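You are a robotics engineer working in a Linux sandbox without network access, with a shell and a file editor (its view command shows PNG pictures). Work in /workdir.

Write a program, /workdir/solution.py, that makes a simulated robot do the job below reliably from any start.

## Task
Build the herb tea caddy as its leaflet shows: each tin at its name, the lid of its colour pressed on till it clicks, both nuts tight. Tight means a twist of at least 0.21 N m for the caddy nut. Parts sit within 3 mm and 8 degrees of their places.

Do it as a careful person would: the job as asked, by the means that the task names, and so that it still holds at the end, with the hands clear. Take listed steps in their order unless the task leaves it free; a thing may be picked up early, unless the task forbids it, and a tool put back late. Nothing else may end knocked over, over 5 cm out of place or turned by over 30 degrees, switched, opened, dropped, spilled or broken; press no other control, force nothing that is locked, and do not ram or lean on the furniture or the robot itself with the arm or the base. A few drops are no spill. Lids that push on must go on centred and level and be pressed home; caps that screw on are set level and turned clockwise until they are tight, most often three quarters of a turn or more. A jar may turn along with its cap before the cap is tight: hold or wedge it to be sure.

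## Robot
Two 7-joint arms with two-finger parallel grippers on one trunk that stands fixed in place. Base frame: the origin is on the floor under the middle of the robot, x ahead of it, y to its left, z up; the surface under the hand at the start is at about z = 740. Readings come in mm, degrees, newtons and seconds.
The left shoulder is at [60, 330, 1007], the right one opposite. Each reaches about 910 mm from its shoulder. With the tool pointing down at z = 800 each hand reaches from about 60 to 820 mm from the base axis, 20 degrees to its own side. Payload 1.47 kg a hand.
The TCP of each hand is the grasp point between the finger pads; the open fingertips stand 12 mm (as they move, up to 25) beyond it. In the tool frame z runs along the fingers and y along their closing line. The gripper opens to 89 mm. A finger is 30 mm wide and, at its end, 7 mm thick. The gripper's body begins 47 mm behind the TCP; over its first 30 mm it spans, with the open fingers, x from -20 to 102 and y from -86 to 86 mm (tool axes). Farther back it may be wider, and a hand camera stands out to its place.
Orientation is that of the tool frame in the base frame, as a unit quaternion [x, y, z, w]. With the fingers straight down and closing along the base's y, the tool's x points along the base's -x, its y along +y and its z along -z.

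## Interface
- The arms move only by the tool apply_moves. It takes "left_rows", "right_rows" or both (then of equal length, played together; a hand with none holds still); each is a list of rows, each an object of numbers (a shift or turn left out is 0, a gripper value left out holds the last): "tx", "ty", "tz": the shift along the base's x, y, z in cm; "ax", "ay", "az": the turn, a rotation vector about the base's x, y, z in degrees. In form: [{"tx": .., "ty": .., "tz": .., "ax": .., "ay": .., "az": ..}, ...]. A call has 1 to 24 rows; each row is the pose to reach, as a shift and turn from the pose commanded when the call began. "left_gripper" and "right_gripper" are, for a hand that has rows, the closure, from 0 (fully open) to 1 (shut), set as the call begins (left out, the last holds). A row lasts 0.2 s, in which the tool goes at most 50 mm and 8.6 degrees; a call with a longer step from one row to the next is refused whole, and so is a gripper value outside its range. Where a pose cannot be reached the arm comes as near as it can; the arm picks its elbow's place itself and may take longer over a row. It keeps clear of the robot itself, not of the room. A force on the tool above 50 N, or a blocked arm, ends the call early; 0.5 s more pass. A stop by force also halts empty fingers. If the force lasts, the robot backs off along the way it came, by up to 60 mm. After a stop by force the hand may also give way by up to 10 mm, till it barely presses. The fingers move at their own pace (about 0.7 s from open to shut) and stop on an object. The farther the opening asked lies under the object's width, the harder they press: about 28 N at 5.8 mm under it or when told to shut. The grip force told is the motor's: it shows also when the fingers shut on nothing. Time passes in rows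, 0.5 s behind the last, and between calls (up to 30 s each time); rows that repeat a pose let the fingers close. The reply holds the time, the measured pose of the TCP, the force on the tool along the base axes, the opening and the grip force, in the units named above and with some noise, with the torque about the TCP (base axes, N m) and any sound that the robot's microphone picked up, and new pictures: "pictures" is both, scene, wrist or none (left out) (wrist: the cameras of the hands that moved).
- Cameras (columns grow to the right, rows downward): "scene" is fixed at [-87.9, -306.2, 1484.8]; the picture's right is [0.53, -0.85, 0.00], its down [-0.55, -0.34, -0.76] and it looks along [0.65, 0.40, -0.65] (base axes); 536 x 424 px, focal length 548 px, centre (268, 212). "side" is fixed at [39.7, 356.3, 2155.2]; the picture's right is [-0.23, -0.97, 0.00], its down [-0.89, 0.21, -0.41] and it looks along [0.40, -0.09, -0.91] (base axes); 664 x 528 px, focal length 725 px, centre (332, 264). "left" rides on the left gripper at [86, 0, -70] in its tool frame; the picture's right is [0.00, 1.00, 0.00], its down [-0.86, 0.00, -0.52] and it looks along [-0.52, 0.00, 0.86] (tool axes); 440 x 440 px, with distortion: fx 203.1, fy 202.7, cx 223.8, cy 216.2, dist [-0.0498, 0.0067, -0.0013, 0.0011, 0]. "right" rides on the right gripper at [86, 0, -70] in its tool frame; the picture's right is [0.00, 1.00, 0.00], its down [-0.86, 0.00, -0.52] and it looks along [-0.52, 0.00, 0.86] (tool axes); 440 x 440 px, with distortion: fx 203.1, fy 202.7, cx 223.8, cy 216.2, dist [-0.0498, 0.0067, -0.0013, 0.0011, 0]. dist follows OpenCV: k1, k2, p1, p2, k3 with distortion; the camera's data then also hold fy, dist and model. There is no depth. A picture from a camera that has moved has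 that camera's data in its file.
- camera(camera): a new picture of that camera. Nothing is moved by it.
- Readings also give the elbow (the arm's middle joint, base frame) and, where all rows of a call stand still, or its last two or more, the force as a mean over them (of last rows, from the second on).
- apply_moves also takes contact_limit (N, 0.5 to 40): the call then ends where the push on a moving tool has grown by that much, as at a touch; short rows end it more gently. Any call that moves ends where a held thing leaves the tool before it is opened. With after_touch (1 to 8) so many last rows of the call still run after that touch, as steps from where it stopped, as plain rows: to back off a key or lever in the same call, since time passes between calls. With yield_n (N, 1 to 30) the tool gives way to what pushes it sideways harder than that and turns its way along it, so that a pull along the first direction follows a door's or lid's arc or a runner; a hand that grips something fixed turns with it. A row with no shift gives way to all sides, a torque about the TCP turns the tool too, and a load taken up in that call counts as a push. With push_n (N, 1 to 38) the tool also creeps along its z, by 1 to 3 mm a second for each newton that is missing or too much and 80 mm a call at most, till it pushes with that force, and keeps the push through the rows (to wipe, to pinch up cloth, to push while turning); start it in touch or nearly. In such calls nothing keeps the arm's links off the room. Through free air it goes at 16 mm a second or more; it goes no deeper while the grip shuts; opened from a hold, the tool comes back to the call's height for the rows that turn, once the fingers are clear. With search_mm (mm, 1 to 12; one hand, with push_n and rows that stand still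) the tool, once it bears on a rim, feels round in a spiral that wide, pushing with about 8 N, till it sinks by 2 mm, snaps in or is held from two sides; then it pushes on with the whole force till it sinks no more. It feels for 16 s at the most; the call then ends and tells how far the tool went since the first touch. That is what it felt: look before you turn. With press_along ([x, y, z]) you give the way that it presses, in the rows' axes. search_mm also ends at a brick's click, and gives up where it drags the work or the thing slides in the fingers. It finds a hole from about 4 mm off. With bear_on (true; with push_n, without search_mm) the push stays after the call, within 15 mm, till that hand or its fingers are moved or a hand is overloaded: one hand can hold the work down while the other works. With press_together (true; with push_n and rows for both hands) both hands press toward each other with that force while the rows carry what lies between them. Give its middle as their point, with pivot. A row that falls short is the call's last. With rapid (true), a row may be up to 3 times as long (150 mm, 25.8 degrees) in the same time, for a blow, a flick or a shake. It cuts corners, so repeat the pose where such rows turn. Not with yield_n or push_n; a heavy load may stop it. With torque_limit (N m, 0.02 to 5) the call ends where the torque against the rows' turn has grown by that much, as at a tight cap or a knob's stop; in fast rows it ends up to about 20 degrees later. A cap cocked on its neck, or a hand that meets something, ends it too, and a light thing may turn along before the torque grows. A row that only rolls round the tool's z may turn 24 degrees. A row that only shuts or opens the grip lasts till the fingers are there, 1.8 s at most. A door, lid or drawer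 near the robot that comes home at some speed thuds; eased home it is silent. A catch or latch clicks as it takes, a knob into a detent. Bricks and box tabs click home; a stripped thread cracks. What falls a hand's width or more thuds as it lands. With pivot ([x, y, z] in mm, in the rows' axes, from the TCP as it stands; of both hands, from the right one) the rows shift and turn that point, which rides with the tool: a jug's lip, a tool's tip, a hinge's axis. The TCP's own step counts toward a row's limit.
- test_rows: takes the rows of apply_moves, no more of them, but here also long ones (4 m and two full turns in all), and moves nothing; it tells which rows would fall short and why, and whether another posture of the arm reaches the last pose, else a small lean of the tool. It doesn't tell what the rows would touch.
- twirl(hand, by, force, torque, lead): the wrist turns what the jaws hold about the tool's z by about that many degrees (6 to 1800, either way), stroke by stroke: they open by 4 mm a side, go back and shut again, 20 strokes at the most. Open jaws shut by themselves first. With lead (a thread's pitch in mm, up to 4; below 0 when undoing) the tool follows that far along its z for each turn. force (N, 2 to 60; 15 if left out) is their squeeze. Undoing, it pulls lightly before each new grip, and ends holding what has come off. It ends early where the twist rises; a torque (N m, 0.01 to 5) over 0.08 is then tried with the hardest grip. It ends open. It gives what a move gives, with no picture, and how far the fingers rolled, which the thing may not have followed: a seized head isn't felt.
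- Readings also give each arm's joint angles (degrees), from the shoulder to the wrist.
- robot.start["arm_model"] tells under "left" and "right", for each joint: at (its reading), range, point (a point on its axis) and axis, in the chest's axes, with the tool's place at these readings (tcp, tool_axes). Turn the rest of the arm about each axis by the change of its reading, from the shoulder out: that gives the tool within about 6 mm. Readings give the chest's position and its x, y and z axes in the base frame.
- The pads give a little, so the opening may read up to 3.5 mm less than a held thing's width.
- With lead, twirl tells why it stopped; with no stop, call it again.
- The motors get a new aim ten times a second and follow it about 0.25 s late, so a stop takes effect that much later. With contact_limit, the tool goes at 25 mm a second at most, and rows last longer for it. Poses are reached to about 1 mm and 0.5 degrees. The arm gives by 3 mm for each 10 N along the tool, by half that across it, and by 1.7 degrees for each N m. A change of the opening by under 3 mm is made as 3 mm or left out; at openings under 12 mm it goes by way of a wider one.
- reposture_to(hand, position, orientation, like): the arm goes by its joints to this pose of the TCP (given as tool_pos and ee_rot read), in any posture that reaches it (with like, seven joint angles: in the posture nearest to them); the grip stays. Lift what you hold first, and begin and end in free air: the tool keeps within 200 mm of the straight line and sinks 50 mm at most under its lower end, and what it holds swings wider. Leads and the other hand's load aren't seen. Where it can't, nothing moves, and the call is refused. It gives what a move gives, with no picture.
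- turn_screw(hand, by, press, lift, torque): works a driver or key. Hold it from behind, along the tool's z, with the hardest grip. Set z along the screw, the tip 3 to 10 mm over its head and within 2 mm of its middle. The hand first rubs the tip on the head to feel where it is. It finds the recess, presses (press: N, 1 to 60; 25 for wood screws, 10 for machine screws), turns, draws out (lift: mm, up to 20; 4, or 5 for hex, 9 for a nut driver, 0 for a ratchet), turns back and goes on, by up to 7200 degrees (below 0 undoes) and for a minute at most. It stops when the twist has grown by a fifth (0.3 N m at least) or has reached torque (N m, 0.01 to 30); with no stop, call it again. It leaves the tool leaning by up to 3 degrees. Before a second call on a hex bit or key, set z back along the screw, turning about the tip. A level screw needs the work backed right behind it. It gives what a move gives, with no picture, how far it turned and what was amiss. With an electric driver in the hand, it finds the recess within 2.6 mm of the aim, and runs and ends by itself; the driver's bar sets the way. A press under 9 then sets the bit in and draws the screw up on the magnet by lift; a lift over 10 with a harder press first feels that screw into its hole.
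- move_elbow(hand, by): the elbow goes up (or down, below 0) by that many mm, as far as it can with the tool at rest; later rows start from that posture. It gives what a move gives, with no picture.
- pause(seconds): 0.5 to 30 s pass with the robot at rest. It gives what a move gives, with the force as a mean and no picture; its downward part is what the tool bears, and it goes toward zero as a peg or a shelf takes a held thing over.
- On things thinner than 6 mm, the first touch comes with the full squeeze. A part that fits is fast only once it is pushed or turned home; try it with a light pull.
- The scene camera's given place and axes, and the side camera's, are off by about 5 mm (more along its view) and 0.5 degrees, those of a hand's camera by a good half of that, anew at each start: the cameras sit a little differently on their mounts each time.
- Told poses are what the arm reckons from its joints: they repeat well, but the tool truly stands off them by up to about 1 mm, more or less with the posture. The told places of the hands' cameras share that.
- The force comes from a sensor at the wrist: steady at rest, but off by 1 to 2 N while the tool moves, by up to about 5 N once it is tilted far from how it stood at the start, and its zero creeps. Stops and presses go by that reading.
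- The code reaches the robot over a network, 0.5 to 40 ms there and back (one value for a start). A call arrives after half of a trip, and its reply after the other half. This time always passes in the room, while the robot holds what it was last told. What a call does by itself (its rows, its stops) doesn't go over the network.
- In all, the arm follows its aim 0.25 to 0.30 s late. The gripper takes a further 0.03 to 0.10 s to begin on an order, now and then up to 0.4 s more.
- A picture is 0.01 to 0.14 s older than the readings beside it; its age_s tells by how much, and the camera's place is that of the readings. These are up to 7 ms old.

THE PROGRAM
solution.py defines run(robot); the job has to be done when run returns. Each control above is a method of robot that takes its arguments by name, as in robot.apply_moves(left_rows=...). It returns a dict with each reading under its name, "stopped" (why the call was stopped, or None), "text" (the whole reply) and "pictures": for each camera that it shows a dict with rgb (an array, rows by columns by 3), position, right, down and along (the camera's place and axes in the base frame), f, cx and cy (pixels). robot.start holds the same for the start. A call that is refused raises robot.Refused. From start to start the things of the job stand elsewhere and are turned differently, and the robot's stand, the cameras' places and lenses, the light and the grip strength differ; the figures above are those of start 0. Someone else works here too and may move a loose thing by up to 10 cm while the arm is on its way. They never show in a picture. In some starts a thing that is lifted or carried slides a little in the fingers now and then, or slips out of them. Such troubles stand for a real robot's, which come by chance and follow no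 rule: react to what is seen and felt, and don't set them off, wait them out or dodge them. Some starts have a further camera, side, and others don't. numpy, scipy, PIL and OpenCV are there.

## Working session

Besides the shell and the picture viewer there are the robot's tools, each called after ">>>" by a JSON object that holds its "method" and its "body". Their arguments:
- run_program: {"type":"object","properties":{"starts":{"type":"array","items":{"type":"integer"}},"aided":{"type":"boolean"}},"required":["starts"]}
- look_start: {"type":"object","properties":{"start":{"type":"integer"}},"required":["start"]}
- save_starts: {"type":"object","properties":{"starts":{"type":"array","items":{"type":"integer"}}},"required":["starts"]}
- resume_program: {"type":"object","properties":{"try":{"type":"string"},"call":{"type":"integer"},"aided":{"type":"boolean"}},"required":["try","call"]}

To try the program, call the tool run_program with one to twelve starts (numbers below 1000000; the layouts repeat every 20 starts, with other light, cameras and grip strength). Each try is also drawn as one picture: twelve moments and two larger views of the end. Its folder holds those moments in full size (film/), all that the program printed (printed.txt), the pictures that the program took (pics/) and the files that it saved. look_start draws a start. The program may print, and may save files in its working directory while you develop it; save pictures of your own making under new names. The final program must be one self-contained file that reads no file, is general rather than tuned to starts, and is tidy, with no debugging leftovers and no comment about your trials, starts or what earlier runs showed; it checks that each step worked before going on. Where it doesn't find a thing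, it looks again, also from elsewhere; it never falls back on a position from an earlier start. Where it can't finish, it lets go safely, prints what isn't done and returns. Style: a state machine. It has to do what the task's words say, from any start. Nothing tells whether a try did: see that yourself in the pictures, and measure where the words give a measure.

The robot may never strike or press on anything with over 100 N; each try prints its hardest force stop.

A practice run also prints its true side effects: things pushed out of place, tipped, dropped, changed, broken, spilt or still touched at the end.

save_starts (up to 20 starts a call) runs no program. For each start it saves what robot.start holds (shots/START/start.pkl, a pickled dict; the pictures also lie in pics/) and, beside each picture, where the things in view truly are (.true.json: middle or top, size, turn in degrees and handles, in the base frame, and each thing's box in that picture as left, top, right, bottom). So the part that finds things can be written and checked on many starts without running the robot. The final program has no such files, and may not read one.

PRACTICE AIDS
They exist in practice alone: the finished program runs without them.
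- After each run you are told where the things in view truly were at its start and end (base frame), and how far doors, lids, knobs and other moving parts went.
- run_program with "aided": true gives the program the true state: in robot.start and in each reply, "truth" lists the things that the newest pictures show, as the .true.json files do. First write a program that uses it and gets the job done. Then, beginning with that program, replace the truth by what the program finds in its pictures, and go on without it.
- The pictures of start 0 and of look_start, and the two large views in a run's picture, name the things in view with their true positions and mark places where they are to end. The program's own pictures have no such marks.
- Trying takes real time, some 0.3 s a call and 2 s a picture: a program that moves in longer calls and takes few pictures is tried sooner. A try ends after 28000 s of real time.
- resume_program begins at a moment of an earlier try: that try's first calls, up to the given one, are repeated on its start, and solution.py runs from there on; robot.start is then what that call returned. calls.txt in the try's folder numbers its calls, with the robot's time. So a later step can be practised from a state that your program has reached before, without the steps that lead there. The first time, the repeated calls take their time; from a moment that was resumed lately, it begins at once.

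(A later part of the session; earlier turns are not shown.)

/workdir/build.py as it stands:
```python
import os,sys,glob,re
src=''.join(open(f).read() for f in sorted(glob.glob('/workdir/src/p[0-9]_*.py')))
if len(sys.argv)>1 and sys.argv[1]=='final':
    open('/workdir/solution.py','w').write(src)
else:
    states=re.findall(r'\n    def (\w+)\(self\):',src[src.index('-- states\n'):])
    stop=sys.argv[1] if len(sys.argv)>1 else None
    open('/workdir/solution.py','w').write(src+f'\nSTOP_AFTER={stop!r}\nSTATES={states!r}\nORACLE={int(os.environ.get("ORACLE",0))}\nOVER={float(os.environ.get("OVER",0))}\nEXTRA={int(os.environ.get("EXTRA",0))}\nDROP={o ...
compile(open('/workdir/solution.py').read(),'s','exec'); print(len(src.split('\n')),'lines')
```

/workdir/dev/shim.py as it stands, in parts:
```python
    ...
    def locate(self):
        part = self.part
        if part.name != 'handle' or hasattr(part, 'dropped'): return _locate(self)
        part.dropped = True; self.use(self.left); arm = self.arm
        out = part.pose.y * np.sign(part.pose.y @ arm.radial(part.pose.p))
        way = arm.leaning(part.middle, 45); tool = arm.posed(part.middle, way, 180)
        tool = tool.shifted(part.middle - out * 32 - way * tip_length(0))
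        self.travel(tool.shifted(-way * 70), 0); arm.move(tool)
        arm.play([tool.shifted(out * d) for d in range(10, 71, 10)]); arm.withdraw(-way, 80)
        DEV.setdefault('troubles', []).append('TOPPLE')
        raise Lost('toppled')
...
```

```bash
cd /workdir; sed -n 340,660p src/p6_job.py
```

```text
        self.travel(tool.shifted(-tool.z * APPROACH), FULL_GAP)
        if not self.sight(arm.look()):
            raise Lost("it is not where it was")
        part.shunned.append(tool.shifted(shift))
        tool = tool.shifted(part.middle - before)
        arm.grip(0)
        arm.move(tool.shifted(-tool.z * 25))
        if arm.feel(tool.shifted(tool.z * 12), 2.5):
            arm.bear_down([tool.shifted(shift * share) for share in np.linspace(0, 1, 4 + round(norm(shift) / 5))], 4)
            part.pose = part.pose.shifted(shift)
        arm.withdraw(-tool.z, APPROACH)
        return self.search

    def pick(self):
        """Go down round the part, look once more, shut the fingers and lift."""
        arm, part, plan = self.arm, self.part, self.plan
        tool = part.pose @ plan.grip
        way = [tool.shifted(-tool.z * back) for back in (APPROACH, 55, 40, 40)]
        arm.play(arm.path(arm.aim, way[0]) + way[1:], free=True)
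        if arm.feel(tool, 4, 4) and arm.feel(tool, 4) and norm(arm.pose.p - tool.p) > 2:
            part.shunned.append(tool)
            raise Trouble("the fingers met something on the way down")
        if not self.sight(arm.look()):
            raise Lost("it is not between the fingers")
        tool = part.pose @ plan.grip
        if norm(tool.p - arm.pose.p) > 1.5:
            arm.feel(Pose(tool.p, arm.aim.R), 4)
        hold = arm.pose.inverse() @ part.pose
        askew = min(0.4, abs(hold.z[1]), norm(hold.z[::2]))
        arm.grip(0)
        if not -3 < arm.gap - plan.grip.width < 3 + askew * part.handling.depth:
            part.shunned.append(tool)
            raise Lost(f"the fingers shut to {arm.gap:.0f} mm")
        arm.held, arm.width = part, plan.grip.width
        arm.hold = centred(part, hold, arm.square)
        part.seat, part.views = None, []
        return self.take_over if self.other.held else self.lift

    def lift(self):
        """Raise the part a little, and go on only if nothing comes up with it."""
        arm, part, start = self.arm, self.part, self.arm.aim
        arm.play([start.shifted(UP * 5)] * 2)
        if arm.load[2] < -5:
            arm.play([start] * 2)
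            self.let_go(self.plan.gap, APPROACH)
            part.shunned.append(start)
            raise Trouble("it does not come free")
        arm.withdraw(UP, APPROACH - 5)
        return self.carry

    def carry(self):
        """Settle where the held part goes next."""
        arm, lying = self.arm, by_ends(self.part, self.arm.hold)
        if arm.hold.z[2] > -0.5 and not lying:
            return self.hold_out
        due = arm is self.left and self.part is self.scene.next_part and not lying
        return self.aim if self.plan.spot or due else self.set_aside

    def hold_out(self):
        """Measure how the part sits in the fingers, and hold its top toward the other hand."""
        arm, part = self.arm, self.part
        view, askew = arm.look(), part.shape.slots or not arm.square
        part.pose = view.tool @ centred(part, arm.hold, arm.square)
        starts = [part.pose.turned(rot(view.tool.x * s * 12), part.middle) for s in SIGNS if askew]
        self.scene.refit(part, [view], HELD_ASKEW if askew else part.handling.held, starts, view.tool.R, enough=1.0)
        arm.hold = view.tool.inverse() @ part.pose
        self.travel(self.planner.meeting(arm, part))
        return self.locate

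    def take_over(self):
        """Both hands hold the part. The one that brought it lets go."""
        taker, self.arm = self.arm, self.other
        self.let_go(self.arm.gap + 16, APPROACH)
        self.use(taker)
        return self.carry

    def aim(self):
        """Hold the part over its place and measure how it sits in the fingers."""
        arm, part, scene = self.arm, self.part, self.scene
        hover = UP * (APPROACH if self.plan.spot else part.handling.hover)
        for _ in range(4):
            if not part.shape.round:
                arm.hold = centred(part, arm.hold, arm.square)
            if not self.plan.spot:
                self.turn = self.planner.setting(arm, part, arm.hold, scene.target(part))[1]
                if self.turn is None:
                    return self.set_aside
            goal = self.goal()
            self.travel(goal.shifted(hover))
            view = arm.look()
            slides = np.arange(3, 4 + 0.6 * part.shape.height, 3) if part.shape.round else ()
            slid = [part.pose.shifted(-UP * down) for down in slides]
            scene.refit(part, [view], part.handling.held if arm.square else HELD_ASKEW, slid, view.tool.R, enough=1.0)
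            arm.hold = view.tool.inverse() @ part.pose
            if not self.plan.spot:
                if not self.follow_box(view):
                    continue
                if part.tin and scene.refit(part.tin, [view], SLIDING):
                    part.tin.seat = scene.box.pose.inverse() @ part.tin.pose
            if self.goal().apart(goal) < 5:
                return self.set_down if self.plan.spot else self.insert
        raise Trouble("it does not come to rest over its place")

    def set_aside(self):
        """Choose a spot for a part that cannot be put in as it is held."""
        self.plan.spot = self.planner.spot(self.arm, self.part, self.arm.hold)[1]
        if not self.plan.spot:
            raise Trouble("there is no room to set it down")
        return self.aim

    def set_down(self):
        """Set the part on its spot and let go."""
        arm, part, goal = self.arm, self.part, self.goal()
        arm.move(goal.shifted(UP * 25))
        for _ in range(3):
            if not arm.feel(goal.shifted(-UP * 12), 3) or arm.pose.p[2] < goal.p[2] + 8:
                break
        else:
            part.shunned.append(self.plan.spot)
            raise Trouble("something is in the way on the spot")
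        self.let_go(self.plan.gap, APPROACH)
        part.pose = self.plan.spot
        if not self.sight(arm.look()):
            raise Lost("it does not stand where it was set down")
        return self.choose

    def insert(self):
        """Lower the part into its place, feeling round where it bears on an edge."""
        arm, way, goal = self.arm, self.part.handling, self.goal()
        arm.play([goal.shifted(UP * (way.hover - down)) for down in (0, 6, 12, 12)], free=True)
        for _ in range(5):
            arm.feel(goal.shifted(-UP * 4), way.touch, 2.0)
            if arm.pose.p[2] < goal.p[2] + way.short:
                return self.start_nut if way is NUT else self.release
            if not self.feel_round(goal):
                break
            goal = arm.pose.at_height(goal.p[2])
        raise Trouble("it does not go in")

    def release(self):
        """Let go of the part in its place."""
        part = self.part
        self.take_seat()
        divider = part.handling in (LONG_DIVIDER, CROSS_DIVIDER)
        self.let_go(part.shape.width + part.handling.release, 35 if divider else APPROACH)
        return self.tamp if divider else self.verify

    def tamp(self):
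        """Push the divider down till it is flush with the rim."""
        arm, part = self.arm, self.part
        tool = self.fingertips_over(part.pose.p)
        for limit in (4, 8, 15):
            arm.feel(tool.shifted(-UP * 8), limit)
            proud = arm.pose.p[2] - tool.p[2]
            if proud < 2:
                arm.withdraw(UP, APPROACH - 10)
                return self.verify
        part.pose = part.pose.shifted(UP * proud)
        raise Trouble("it does not go down")

    def verify(self):
        """See that the part sits in its place."""
        scene, part = self.scene, self.part
        self.arm.grip(FULL_GAP)
        views, least = [self.arm.look()], FOUND if part.handling is TIN else LIKELY
        if not (self.follow_box(views[0]) and scene.refit(part, views, SEATED, least=least)):
            views = [self.look_at(part.pose.p, 100, twist) for twist in (100, 260)]
            if not (self.follow_box(views[-1]) and scene.refit(part, views, SEATED, least=least)):
                raise Trouble("it does not show in its place")
        part.seat, part.views = scene.box.pose.inverse() @ part.pose, []
        if norm((part.seat.p - part.place.p) * LEVEL) > (5.5 if part.handling in (TIN, LID) else 2.5):
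            raise Trouble("it sits off its place")
        if part.tin:
            part.tin.seat = part.seat.at_height(part.tin.seat.p[2])
            return self.press
        if part.handling is TIN and self.off_centre(part):
            return self.centre
        part.done = True
        return self.choose

    def centre(self):
        """Take a tin that stands off the middle of its cell by its top or its lid, and slide it there."""
        arm, part = self.arm, self.part
        tool = self.straddle()
        arm.grip(0)
        arm.feel(tool.shifted((self.scene.box.pose.out(part.place.p) - part.pose.p) * LEVEL), 3, 1.0)
        for moved in filter(None, (part, part.tin)):
            moved.seat = moved.place.at_height(moved.seat.p[2])
        self.scene.carry_along()
        self.let_go(part.shape.width + part.handling.release, APPROACH)
        return self.inspect if part.tin else self.verify

    def press(self):
        """Press the lid home with the shut fingertips."""
        arm, lid = self.arm, self.part
        tool = self.fingertips_over(self.scene.target(lid).p)
        arm.feel(tool.shifted(-UP * 6), 4)
        if abs(arm.pose.p[2] - tool.p[2]) > 3:
            raise Trouble("it does not lie level on its tin")
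        snapped = False
        while not snapped and arm.load[2] < HARDEST_PRESS - 2 and arm.pose.p[2] > tool.p[2] - 5:
            arm.play([arm.aim.shifted(-UP * min(2.5, (HARDEST_PRESS - arm.load[2]) / 4))] * 2)
            snapped = "snap" in self.link.reply["text"]
        arm.move(tool.shifted(UP * 40))
        if not snapped:
            raise Trouble("it does not click")
        lid.seat = lid.seat.at_height(lid.place.p[2] + LID_HOME - LID_SET)
        lid.done = True
        return self.choose

    def inspect(self):
        """Before the handle covers them, see that all tins stand in the middle of their cells."""
        self.use(self.left)
        scene = self.scene
        views = [self.look_at(scene.box.pose.p, 150, twist) for twist in (100, 260)]
        if not self.follow_box(views[-1]):
            return self.choose
        scene.track_box(views)
        for lid in scene.of_kind(LID):
            if scene.refit(lid, views, SEATED):
                lid.seat = scene.box.pose.inverse() @ lid.pose
        for self.part in filter(self.off_centre, scene.of_kind(LID)):
            return self.centre
        self.inspected = True
        return self.choose

    def start_nut(self):
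        """Catch the thread by a first turn under a light push."""
        arm, nut = self.arm, self.part
        start = arm.aim
        tool = Pose(nut.pose.p, downward(heading(-start.x)))
        self.take_seat()
        arm.held = None
        arm.bear_down([start.turned(spin(a), tool.p) for a in np.linspace(0, -STROKE, 7)], 4)
        self.middle = tool.at_height((nut.pose @ top_grip(nut, 0)).p[2])
        return self.tighten

    def regain(self):
        """Go back to a nut that already sits on its stud."""
        self.use(self.left)
        self.middle = self.straddle()
        return self.tighten

    def tighten(self):
        """Screw the nut down in short strokes that keep the fingers clear of the handle.

        It is tight when it withstands the wrist, or has halted the hand several times early in a stroke.
        """
        arm, nut, halts = self.arm, self.part, 0

        def sweep(last, dip, gap, **options):
            first = wrap(heading(arm.aim.x) - heading(self.middle.x))
            turns = np.linspace(first, last, 1 + math.ceil(abs(last - first) / 19 + 0.01))
            poses = [self.middle.turned(spin(a)).shifted(-UP * dip) for a in turns]
            return arm.play([arm.aim] + poses, gap, **options)

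        for _ in range(MOST_STROKES):
            sweep(STROKE, 0, nut.shape.width + nut.handling.release, free=True)
            unloaded = arm.reading("wrist_torque")[2]
            stopped = sweep(-STROKE, 1.0, 0, torque_limit=TIGHT)
            if arm.gap < nut.shape.width - 3:
                nut.seat = None
                raise Trouble("it is not on its stud")
            if arm.gap > nut.shape.width + 3:
                raise Trouble("the fingers meet the handle")
            if stopped or arm.reading("wrist_torque")[2] - unloaded > 0.15:
                halts += wrap(heading(arm.pose.x) - heading(self.middle.x)) > 0
                sweep(STROKE / 2, 0, nut.shape.width + nut.handling.release, free=True)
                if halts > 2 or arm.wrench(TIGHT):
                    return self.release
            else:
                self.middle = self.middle.shifted(0.4 * axis_offset(arm.pose.p - arm.aim.p, self.middle))
        raise Trouble("it does not get tight")

    def recover(self):
        """Get the hands clear after a trouble and go back to a state that looks afresh."""
        part = self.part
        if not self.surveyed:
            return self.survey
        for arm in (self.left, self.right):
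            if arm.held and abs(arm.gap - arm.width) > 4:
                arm.held, self.lost = None, True
        if not self.arm.held:
            self.back_off()
            if self.scene.hands or self.other.held:
                self.use(self.other)
        arm = self.arm
        if arm.held:
            arm.move(arm.drawn_in(arm.aim.shifted(UP * max(0, TABLE + 90 - part.bottom))))
            self.plan.spot = None
            return self.carry if part.troubles % 2 or arm.hold.z[2] > -0.5 else self.set_aside
        if not (part.done or part.handling is NUT):
            part.seat = None
        return self.search if self.lost or not part.pose else self.choose

    def give_up(self):
        """Put down what a hand holds and leave."""
        if self.other.held:
            self.back_off()
            self.use(self.other)
        arm = self.arm
        if arm.held:
            places, yaws, rooms = self.planner.free_ground(arm.held)
            near = np.linalg.norm((places - arm.shoulder) * LEVEL, axis=1) < 660
            best = np.argmax(rooms - 1000 * ~near)
            tool = arm.posed(arm.pose.p, -UP, 180)
            part = arm.held.at(tool @ arm.hold)
            tool = tool.shifted(places[best] - part.middle * LEVEL - UP * part.bottom)
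            self.travel(tool.shifted(UP * APPROACH))
            arm.feel(tool.shifted(-UP * 15), 4)
        self.let_go(min(FULL_GAP, arm.gap + 12), APPROACH)
        return self.finish

    def finish(self):
        self.park()


def run(robot):
    job = Job(robot)
    job.run(job.survey)
```

```bash
cd /workdir; ls runs | tail -12; grep -n -A28 "LOCATE: handle" runs/048_start13/printed.txt | cut -c1-260 | head -70
```

```text
047_start172
047_start173
047_start174
047_start175
048_start0
048_start10
048_start11
048_start12
048_start13
048_start2
048_start6
048_start9
68:  LOCATE: handle  (call 43, pic 16, clock 106, cpu 80)
69-      #44 l n22 {'left_gripper': 1.0} -> [518.6 418.2 1407.6|11.6/28.3] F[1.0, -1.1, -0.3] T0.09 g0.0/23 left hand out of reach, approached as far as the arm can: row 15 (row 15: the arm is stretched; short by 25.0 mm and 1.0 degrees)
70-  !!TROUBLE apply_moves was refused: row 1 steps farther than a row can; nothing moved
71-handle: apply_moves was refused: row 1 steps farther than a row can; nothing moved
72-  RECOVER: handle  (call 45, pic 16, clock 110, cpu 80)
73-      #46 l n2 {'left_gripper': 0.91} -> [518.4 418.2 1407.8|11.6/28.3] F[0.5, -1.1, -0.2] T0.08 g8.1/0 
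74-      #47 l n2  -> [513.0 417.3 1407.6|11.6/28.3] F[0.4, -1.2, -0.1] T0.09 g8.1/0 
75-  CHOOSE: handle  (call 47, pic 16, clock 112, cpu 80)
76:  LOCATE: handle  (call 47, pic 16, clock 112, cpu 80)
77-    plan handle left tool [777.1 587.3 835.1|-50.9/14.8] tw110 slack17 pitch16 gap38 spot None 0.0s
78-      #48 l n18 {'left_gripper': 0.57} -> [760.1 582.7 902.6|-50.9/15.1] F[-0.1, -0.5, 0.1] T0.01 g38.1/0 
79-    refit handle v17(15) ok e0.67 c0.97 d[-0.  -0.   0.1] r[0.1 0.1 0.1] -> [782.6 588.5 826.7|131.1/2.0]
80-        true handle d[ 0.5 -1.6 -0.2] tilt0(2) yaw0.1 
81-    refit handle v17(1) ok e0.66 c0.98 d[-0.3  0.3  0. ] r[-0.  -0.   0.1] -> [782.3 588.9 827.4|131.2/2.0]
82-        true handle d[ 0.1 -1.3  0.4] tilt0(2) yaw0.2 
83-  PICK: handle  (call 49, pic 17, clock 117, cpu 81)
84-      #50 l n4  -> [766.8 584.0 874.5|-50.9/15.0] F[0.3, -0.4, 0.0] T0.02 g38.1/0 
85-      #51 l n11 {'contact_limit': 4} -> [776.8 587.8 836.2|-50.9/15.0] F[-0.1, -0.6, -0.1] T0.02 g38.1/0 
86-    refit handle v18(16) ok e0.59 c0.88 d[ 0.  -0.5 -0.5] r[ 0.1 -0.1 -0.1] -> [782.3 588.4 826.9|131.1/2.0]
87-        true handle d[ 0.2 -1.6 -0.1] tilt0(2) yaw0.1 
88-    refit handle v18(1) ok e0.68 c0.89 d[-0.4  0.3  0. ] r[-0. -0. -0.] -> [781.9 588.7 827.4|131.1/2.0]
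89-        true handle d[-0.2 -1.4  0.4] tilt0(2) yaw0.1 
90-      #53 l n2 {'left_gripper': 1.0} -> [776.7 587.9 836.0|-50.3/15.1] F[-0.5, 0.0, 0.6] T0.03 g18.0/28 
91-  LIFT: handle  (call 53, pic 18, clock 122, cpu 81)
92-      #54 l n2  -> [776.6 587.3 840.5|-50.4/15.0] F[0.0, -0.7, -1.3] T0.02 g18.0/28 
93-      #55 l n7  -> [776.4 587.4 905.2|-50.3/15.0] F[-0.2, -0.6, -1.3] T0.01 g18.0/28 
94-  CARRY: handle  (call 55, pic 18, clock 125, cpu 81)
95-  AIM: handle  (call 55, pic 18, clock 125, cpu 81)
96-      #56 l n16  -> [624.8 193.4 925.9|12.8/8.0] F[-0.2, -0.2, -1.1] T-0.01 g18.0/28 
97-    refit handle v19(1) ok e0.68 c0.88 d[ 0.3 -0.2 -0.2] r[ 0.   0.7 -0. ] -> [628.0 194.3 916.6|-167.2/0.8]
98-        true handle d[-0.5 -0.6  1.6] tilt-0(1) yaw-0.2 
99-    refit box v19(1) ok e0.84 c0.86 d[ 0.2 -0.3 -0. ] r[-0.  -0.   0.1] -> [627.8 193.3 789.7|12.8/0.0]
100-        true box d[-0.2 -0.7  0.7] yaw-0.2
101-  INSERT: handle  (call 57, pic 19, clock 129, cpu 81)
102-      #58 l n4  -> [624.5 192.3 914.3|12.8/7.5] F[-0.1, -0.2, -1.2] T-0.01 g18.0/28 
103-      #59 l n19 {'contact_limit': 3} -> [624.7 192.0 882.8|12.8/6.9] F[-0.1, -0.2, -0.5] T-0.02 g18.0/28 stopped in row 19 (left hand): TOUCH
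104-  RELEASE: handle  (call 59, pic 19, clock 135, cpu 81)
```

```bash
cd /workdir; cat src/p1_base.py; cat dev/off.py; sed -n 225,305p src/p2_shapes.py
```

```text
import collections
import contextlib
import functools
import itertools
import math
import operator
from dataclasses import dataclass

import cv2
import numpy as np
from scipy.spatial.transform import Rotation

UP = np.array([0.0, 0.0, 1.0])
LEVEL = np.array([1.0, 1.0, 0.0])
FULL_GAP = 88.8
TABLE = 740.0
first_item = operator.itemgetter(0)


def unit(v):
    v = np.asarray(v, float)
    return v / np.maximum(np.linalg.norm(v, axis=-1, keepdims=True), 1e-9)


def norm(v):
    return float(np.linalg.norm(v))


def rot(vector):
    """Rotation matrix of a rotation vector in degrees."""
    return cv2.Rodrigues(np.radians(np.asarray(vector, float)))[0]


def rotvec(matrix):
    return Rotation.from_matrix(matrix).as_rotvec(degrees=True)


def spin(degrees):
    return rot(UP * degrees)


def angle(a, b):
    return math.degrees(math.atan2(norm(cross(a, b)), np.dot(a, b)))


def wrap(degrees, period=360.0):
    return (degrees + period / 2) % period - period / 2


def heading(v):
    return math.degrees(math.atan2(v[1], v[0]))


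def cross(a, b):
    return np.array([a[1] * b[2] - a[2] * b[1], a[2] * b[0] - a[0] * b[2], a[0] * b[1] - a[1] * b[0]])


def swing(a, b):
    """The shortest rotation that takes direction a to direction b."""
    axis = cross(a, b)
    if norm(axis) < 1e-7:
        axis = cross(a, [1.0, 0.3, 0.1])
    return rot(axis / norm(axis) * angle(a, b))


class Pose:
    """A rigid frame: place p and axes R (as columns)."""

    def __init__(self, p=(0, 0, 0), R=None):
        self.p = np.array(p, float)
        self.R = np.eye(3) if R is None else np.array(R, float)

    def __matmul__(self, other):
        return Pose(self.p + self.R @ other.p, self.R @ other.R)

    def inverse(self):
        return Pose(-self.p @ self.R, self.R.T)

    def out(self, points):
        return np.asarray(points, float) @ self.R.T + self.p

    def into(self, points):
        return (np.asarray(points, float) - self.p) @ self.R

    def shifted(self, shift):
        return Pose(self.p + shift, self.R)

    def at_height(self, z):
        return Pose(self.p * LEVEL + UP * z, self.R)

    def turned(self, matrix, about=None):
        about = self.p if about is None else about
        return Pose(about + matrix @ (self.p - about), matrix @ self.R)

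    def toward(self, other, share):
        return self.turned(rot(rotvec(other.R @ self.R.T) * share)).shifted((other.p - self.p) * share)

    def apart(self, other):
        """The distance to the other pose, with each degree of turn counted as a millimetre."""
        return norm(self.p - other.p) + norm(rotvec(self.R @ other.R.T))

    @property
    def x(self):
        return self.R[:, 0]

    @property
    def y(self):
        return self.R[:, 1]

    @property
    def z(self):
        return self.R[:, 2]


def downward(yaw):
    """Tool axes with the fingers down and the camera looking toward the heading yaw."""
    return spin(yaw) @ np.diag([-1.0, 1.0, -1.0])


def tip_length(gap):
    """How far the fingertips stand beyond the TCP at this opening."""
    return math.sqrt(55.0 ** 2 - (35.5 - (FULL_GAP - gap) / 2) ** 2) - 30.0
import pickle,sys,time,glob,numpy as np
sys.path.insert(0,'/workdir')
from mont import mont
for f in sorted(glob.glob('/workdir/src/p[1-5]_*.py')): exec(compile(open(f).read(),f,'exec'))
np.set_printoptions(suppress=True,precision=1,linewidth=170)
TRUTH=pickle.load(open('/workdir/truth.pkl','rb'))
NAMES={'herb caddy box':'box','long divider':'long divider','cross divider':'cross divider','chamomile tin':'yellow tin','mint tin':'green tin','horchata tin':'pink tin','aniseed tin':'blue tin','guayusa tin':'purple tin','verbena tin':'orange tin','caddy handle':'handle'}
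def myname(n): return NAMES.get(n,n.replace('tin lid','lid'))
def loadviews(run):
    S=pickle.load(open(f'/workdir/runs/{run}/shots.pkl','rb')); cams={}; V=[]
    for p in S:
        if 'tool' not in p: continue
        T=Pose(*p['tool'])
        if p['cam'] not in cams: cams[p['cam']]=Camera(p,T); cams[p['cam']].take_balance([q['rgb'] for q in S if q['cam']==p['cam']]); cams[p['cam']].name=p['cam']
        v=View(cams[p['cam']],p,p['gap']); v.tag=p['tag']; V.append(v)
    return V,cams
def overlay(v,things,sc=2,others=None,fingers=False):
    im=cv2.resize(v.rgb,None,fx=sc,fy=sc,interpolation=cv2.INTER_CUBIC)
    for t in things:
        m=visible_marks(t,v,[o for o in (things if others is None else others) if o is not t])
        for u in (v.project(m[:,:3])+.5)*sc-.5: cv2.circle(im,(int(u[0]*16),int(u[1]*16)),14,(255,0,0),-1,cv2.LINE_AA,4)
    if fingers:
        c=cv2.resize(v.open_pixels([]),None,fx=sc,fy=sc); im[(c>.3)&(c<.7)]=(0,255,255)
    return im
def shape_of(n):
    k=n.split()
    if k[-1]=='lid': return lid_shape(k[0])
    if k[-1]=='tin': return tin_shape(k[0])
    return dict(box=box_shape,leaflet=leaflet_shape,handle=handle_shape,nut=nut_shape,long=lambda:divider_shape(89.5,(-30,30)),cross=lambda:divider_shape(59.5,()),mat=lambda:mat_shape(160,139))[k[0]]()
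def found(s): return [Thing(n,shape_of(n),Pose(p,R)) for n,p,R in pickle.load(open(f'/workdir/dev/found{s}.pkl','rb'))]
def survey(s): return loadviews(glob.glob(f'/workdir/runs/01[67]_start{s}')[0].split('/')[-1])
def crop(v,things,p,size=300,sc=4,others=None):
    u=v.project(np.array([p],float))[0]; M=np.array([[sc,0,size/2-sc*u[0]],[0,sc,size/2-sc*u[1]]])
    im=cv2.warpAffine(v.rgb,M,(size,size),flags=cv2.INTER_CUBIC)
    for t in things:
        m=visible_marks(t,v,[o for o in (things if others is None else others) if o is not t])
        for w in v.project(m[:,:3])@M[:,:2].T+M[:,2]: cv2.circle(im,(int(w[0]*16),int(w[1]*16)),16,(255,0,0),-1,cv2.LINE_AA,4)
    return im
class Log:
    def __init__(s,run):
        run=glob.glob(f'/workdir/runs/{run}*')[0]; s.run=run; s.start=int(run.split('start')[-1])
        s.L=pickle.load(open(run+'/log.pkl','rb')); s.snaps=[e for e in s.L if e['kind']=='snap']; s.refits=[e for e in s.L if e['kind']=='refit']
        s.cams={}
        st=pickle.load(open('/workdir/shots/0/start.pkl','rb'))
        for n,c in s.snaps[-1]['cams'].items():
            cam=Camera(dict(st['pictures'][n],f=c['focal'][0],fy=c['focal'][1],cx=c['centre'][0],cy=c['centre'][1],dist=c['dist']),Pose())
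            cam.mount,cam.balance,cam.name=Pose(*c['mount']),c['balance'],n; s.cams[n]=cam
        s.raw={e['index']:e for e in s.L if e['kind']=='view'}; s.V={}
    def view(s,i):
        if i not in s.V:
            e=s.raw[i]; cam=s.cams[e['arm']]; P=Pose(*e['tool'])
            if 'offset' in e: P=P@Pose(e['offset']).inverse()@Pose(s.snaps[-1]['cams'][e['arm']]['offset'])
            s.V[i]=View(cam,cv2.imdecode(e['rgb'],1),P,e['gap']); s.V[i].index=i; s.V[i].gap=e['gap']; s.V[i].truth=e.get('truth')
        return s.V[i]
    def survey(s):
        n=[e for e in s.snaps if e['tag']=='survey'][0]['pics']
        return [s.view(i) for i in sorted(s.raw) if i<=n]
    def scene(s,pic=None,tag=None,last=True):
        E=[e for e in s.snaps if (pic is None or e['pics']==pic) and (tag is None or e['tag']==tag)]
        e=E[-1 if last else 0]; sc=Scene(); mats=list(sc.mats)
        for n,p,R in e['things']:
            t=mats.pop(0) if n=='mat' else [t for t in (sc.box,sc.leaflet,*sc.parts) if t.name==n][0]
            t.pose=Pose(p,R)
        return sc
def ps(P): return '[%.1f %.1f %.1f|%.0f/%.0f]' % (*P.p, heading(P.x), angle(P.z, UP)) if P else None
def true_of(v,name,near):
    n=name.replace('first ','').replace('second ',''); E=[e for e in (v['truth'] if isinstance(v,dict) else v.truth) or [] if myname(e['name'])==n]
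    return min(E,key=lambda e:norm(e['centre']-near)) if E else None
R22=['022_start%d'%s for s in (42,45,49,53,54,57)]

def hand(tool, gap, whole=True):
    return Thing("hand", hand_shape(round(gap), whole), tool)


class Thing:
    """A shape at a pose, with the views that have shown it there."""

    def __init__(self, name, shape, pose=None):
        self.name, self.shape, self.pose = name, shape, pose
        self.views = []
        self.skinned = (None, None, None)

    def at(self, pose):
        return Thing(self.name, self.shape, pose)

    def distance(self, points):
        local = self.pose.into(points)
        return np.min([s.distance(local) for s in self.shape.solids], axis=0)

    def surface(self):
        """Points on its surface, and the lowest and highest corner of the box round them."""
        if self.skinned[0] is not self.pose:
            skin = self.pose.out(self.shape.skin)
            self.skinned = (self.pose, skin, np.array([skin.min(0), skin.max(0)]))
        return self.skinned[1:]

    def clearance(self, other, most):
        """The room between the two things, counted up to most."""
        for a, b in ((self, other), (other, self)):
            (skin, bounds), (low, high) = a.surface(), b.surface()[1]
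            if (bounds[0] > high + most).any() or (bounds[1] < low - most).any():
                break
            near = skin[((skin > low - max(most, 0)) & (skin < high + max(most, 0))).all(1)]
            if len(near):
                most = min(most, b.distance(near).min())
        return most

    @property
    def bottom(self):
        return self.surface()[1][0, 2]

    @property
    def middle(self):
        """The middle of its body; of the handle, that of its grip."""
        return self.pose.out(self.shape.middle)

    @property
    def flipped(self):
        """Its pose with top and bottom exchanged."""
        return self.pose.turned(rot(self.pose.x * 180), self.middle)

    @property
    def tilt(self):
        return angle(self.pose.z, UP)


@functools.lru_cache(256)
def stacked(placed):
    """The centres, axes, half sizes and roundness of all solids of these (shape, pose), as arrays."""
    solids = [(pose @ solid.pose, solid) for shape, pose in placed for solid in shape.solids]
    return [np.array(column) for column in zip(*((pose.p, pose.R, s.half, s.round) for pose, s in solids))]


def hidden_by(things, eye, points, margin):
    """Which points are hidden from the eye by the things, if these are grown by margin."""
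    hidden = np.zeros(len(points), bool)
    if not things:
        return hidden
    centres, axes, halves, drums = stacked(tuple((thing.shape, thing.pose) for thing in things))
    rays, starts, halves = points - eye, eye - centres, np.maximum(halves + margin, 0.01)
    k, n = np.nonzero((starts @ unit(rays).T) ** 2 > (starts ** 2 - halves ** 2).sum(1, keepdims=True))
    start, half = np.einsum("kj,kji->ik", starts, axes)[:, k], halves.T[:, k]
    ray = np.einsum("kj,kji->ik", rays[n], axes[k], order="C") + 1e-9
    one, two = (-half - start) / ray, (half - start) / ray
    enter, leave = np.minimum(one, two).max(0), np.maximum(one, two).min(0)
    a, b, c = ((u[0] * v[0] + u[1] * v[1]) for u, v in ((ray, ray), (ray, start), (start, start)))
    root = np.where(drums[k], np.sqrt(np.maximum(b * b - a * (c - half[0] ** 2), 0)), math.inf)
    enter, leave = np.maximum(enter, (-b - root) / a), np.minimum(leave, (-b + root) / a)
    hidden[n[(enter < leave) & (enter < 1) & (leave > 0)]] = True
    return hidden
```

```bash
cd /workdir; export OMP_NUM_THREADS=1 OPENBLAS_NUM_THREADS=1
sed -i 's/tool = tool.shifted(part.middle - out \* 32 - way \* tip_length(0))/tool = tool.shifted(-out * 32 - way * tip_length(0))/' dev/shim.py; grep -n "out \* 32" dev/shim.py; EXTRA=3 ONLY=handle python build.py
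```

```text
187:        tool = tool.shifted(-out * 32 - way * tip_length(0))
2309 lines
```

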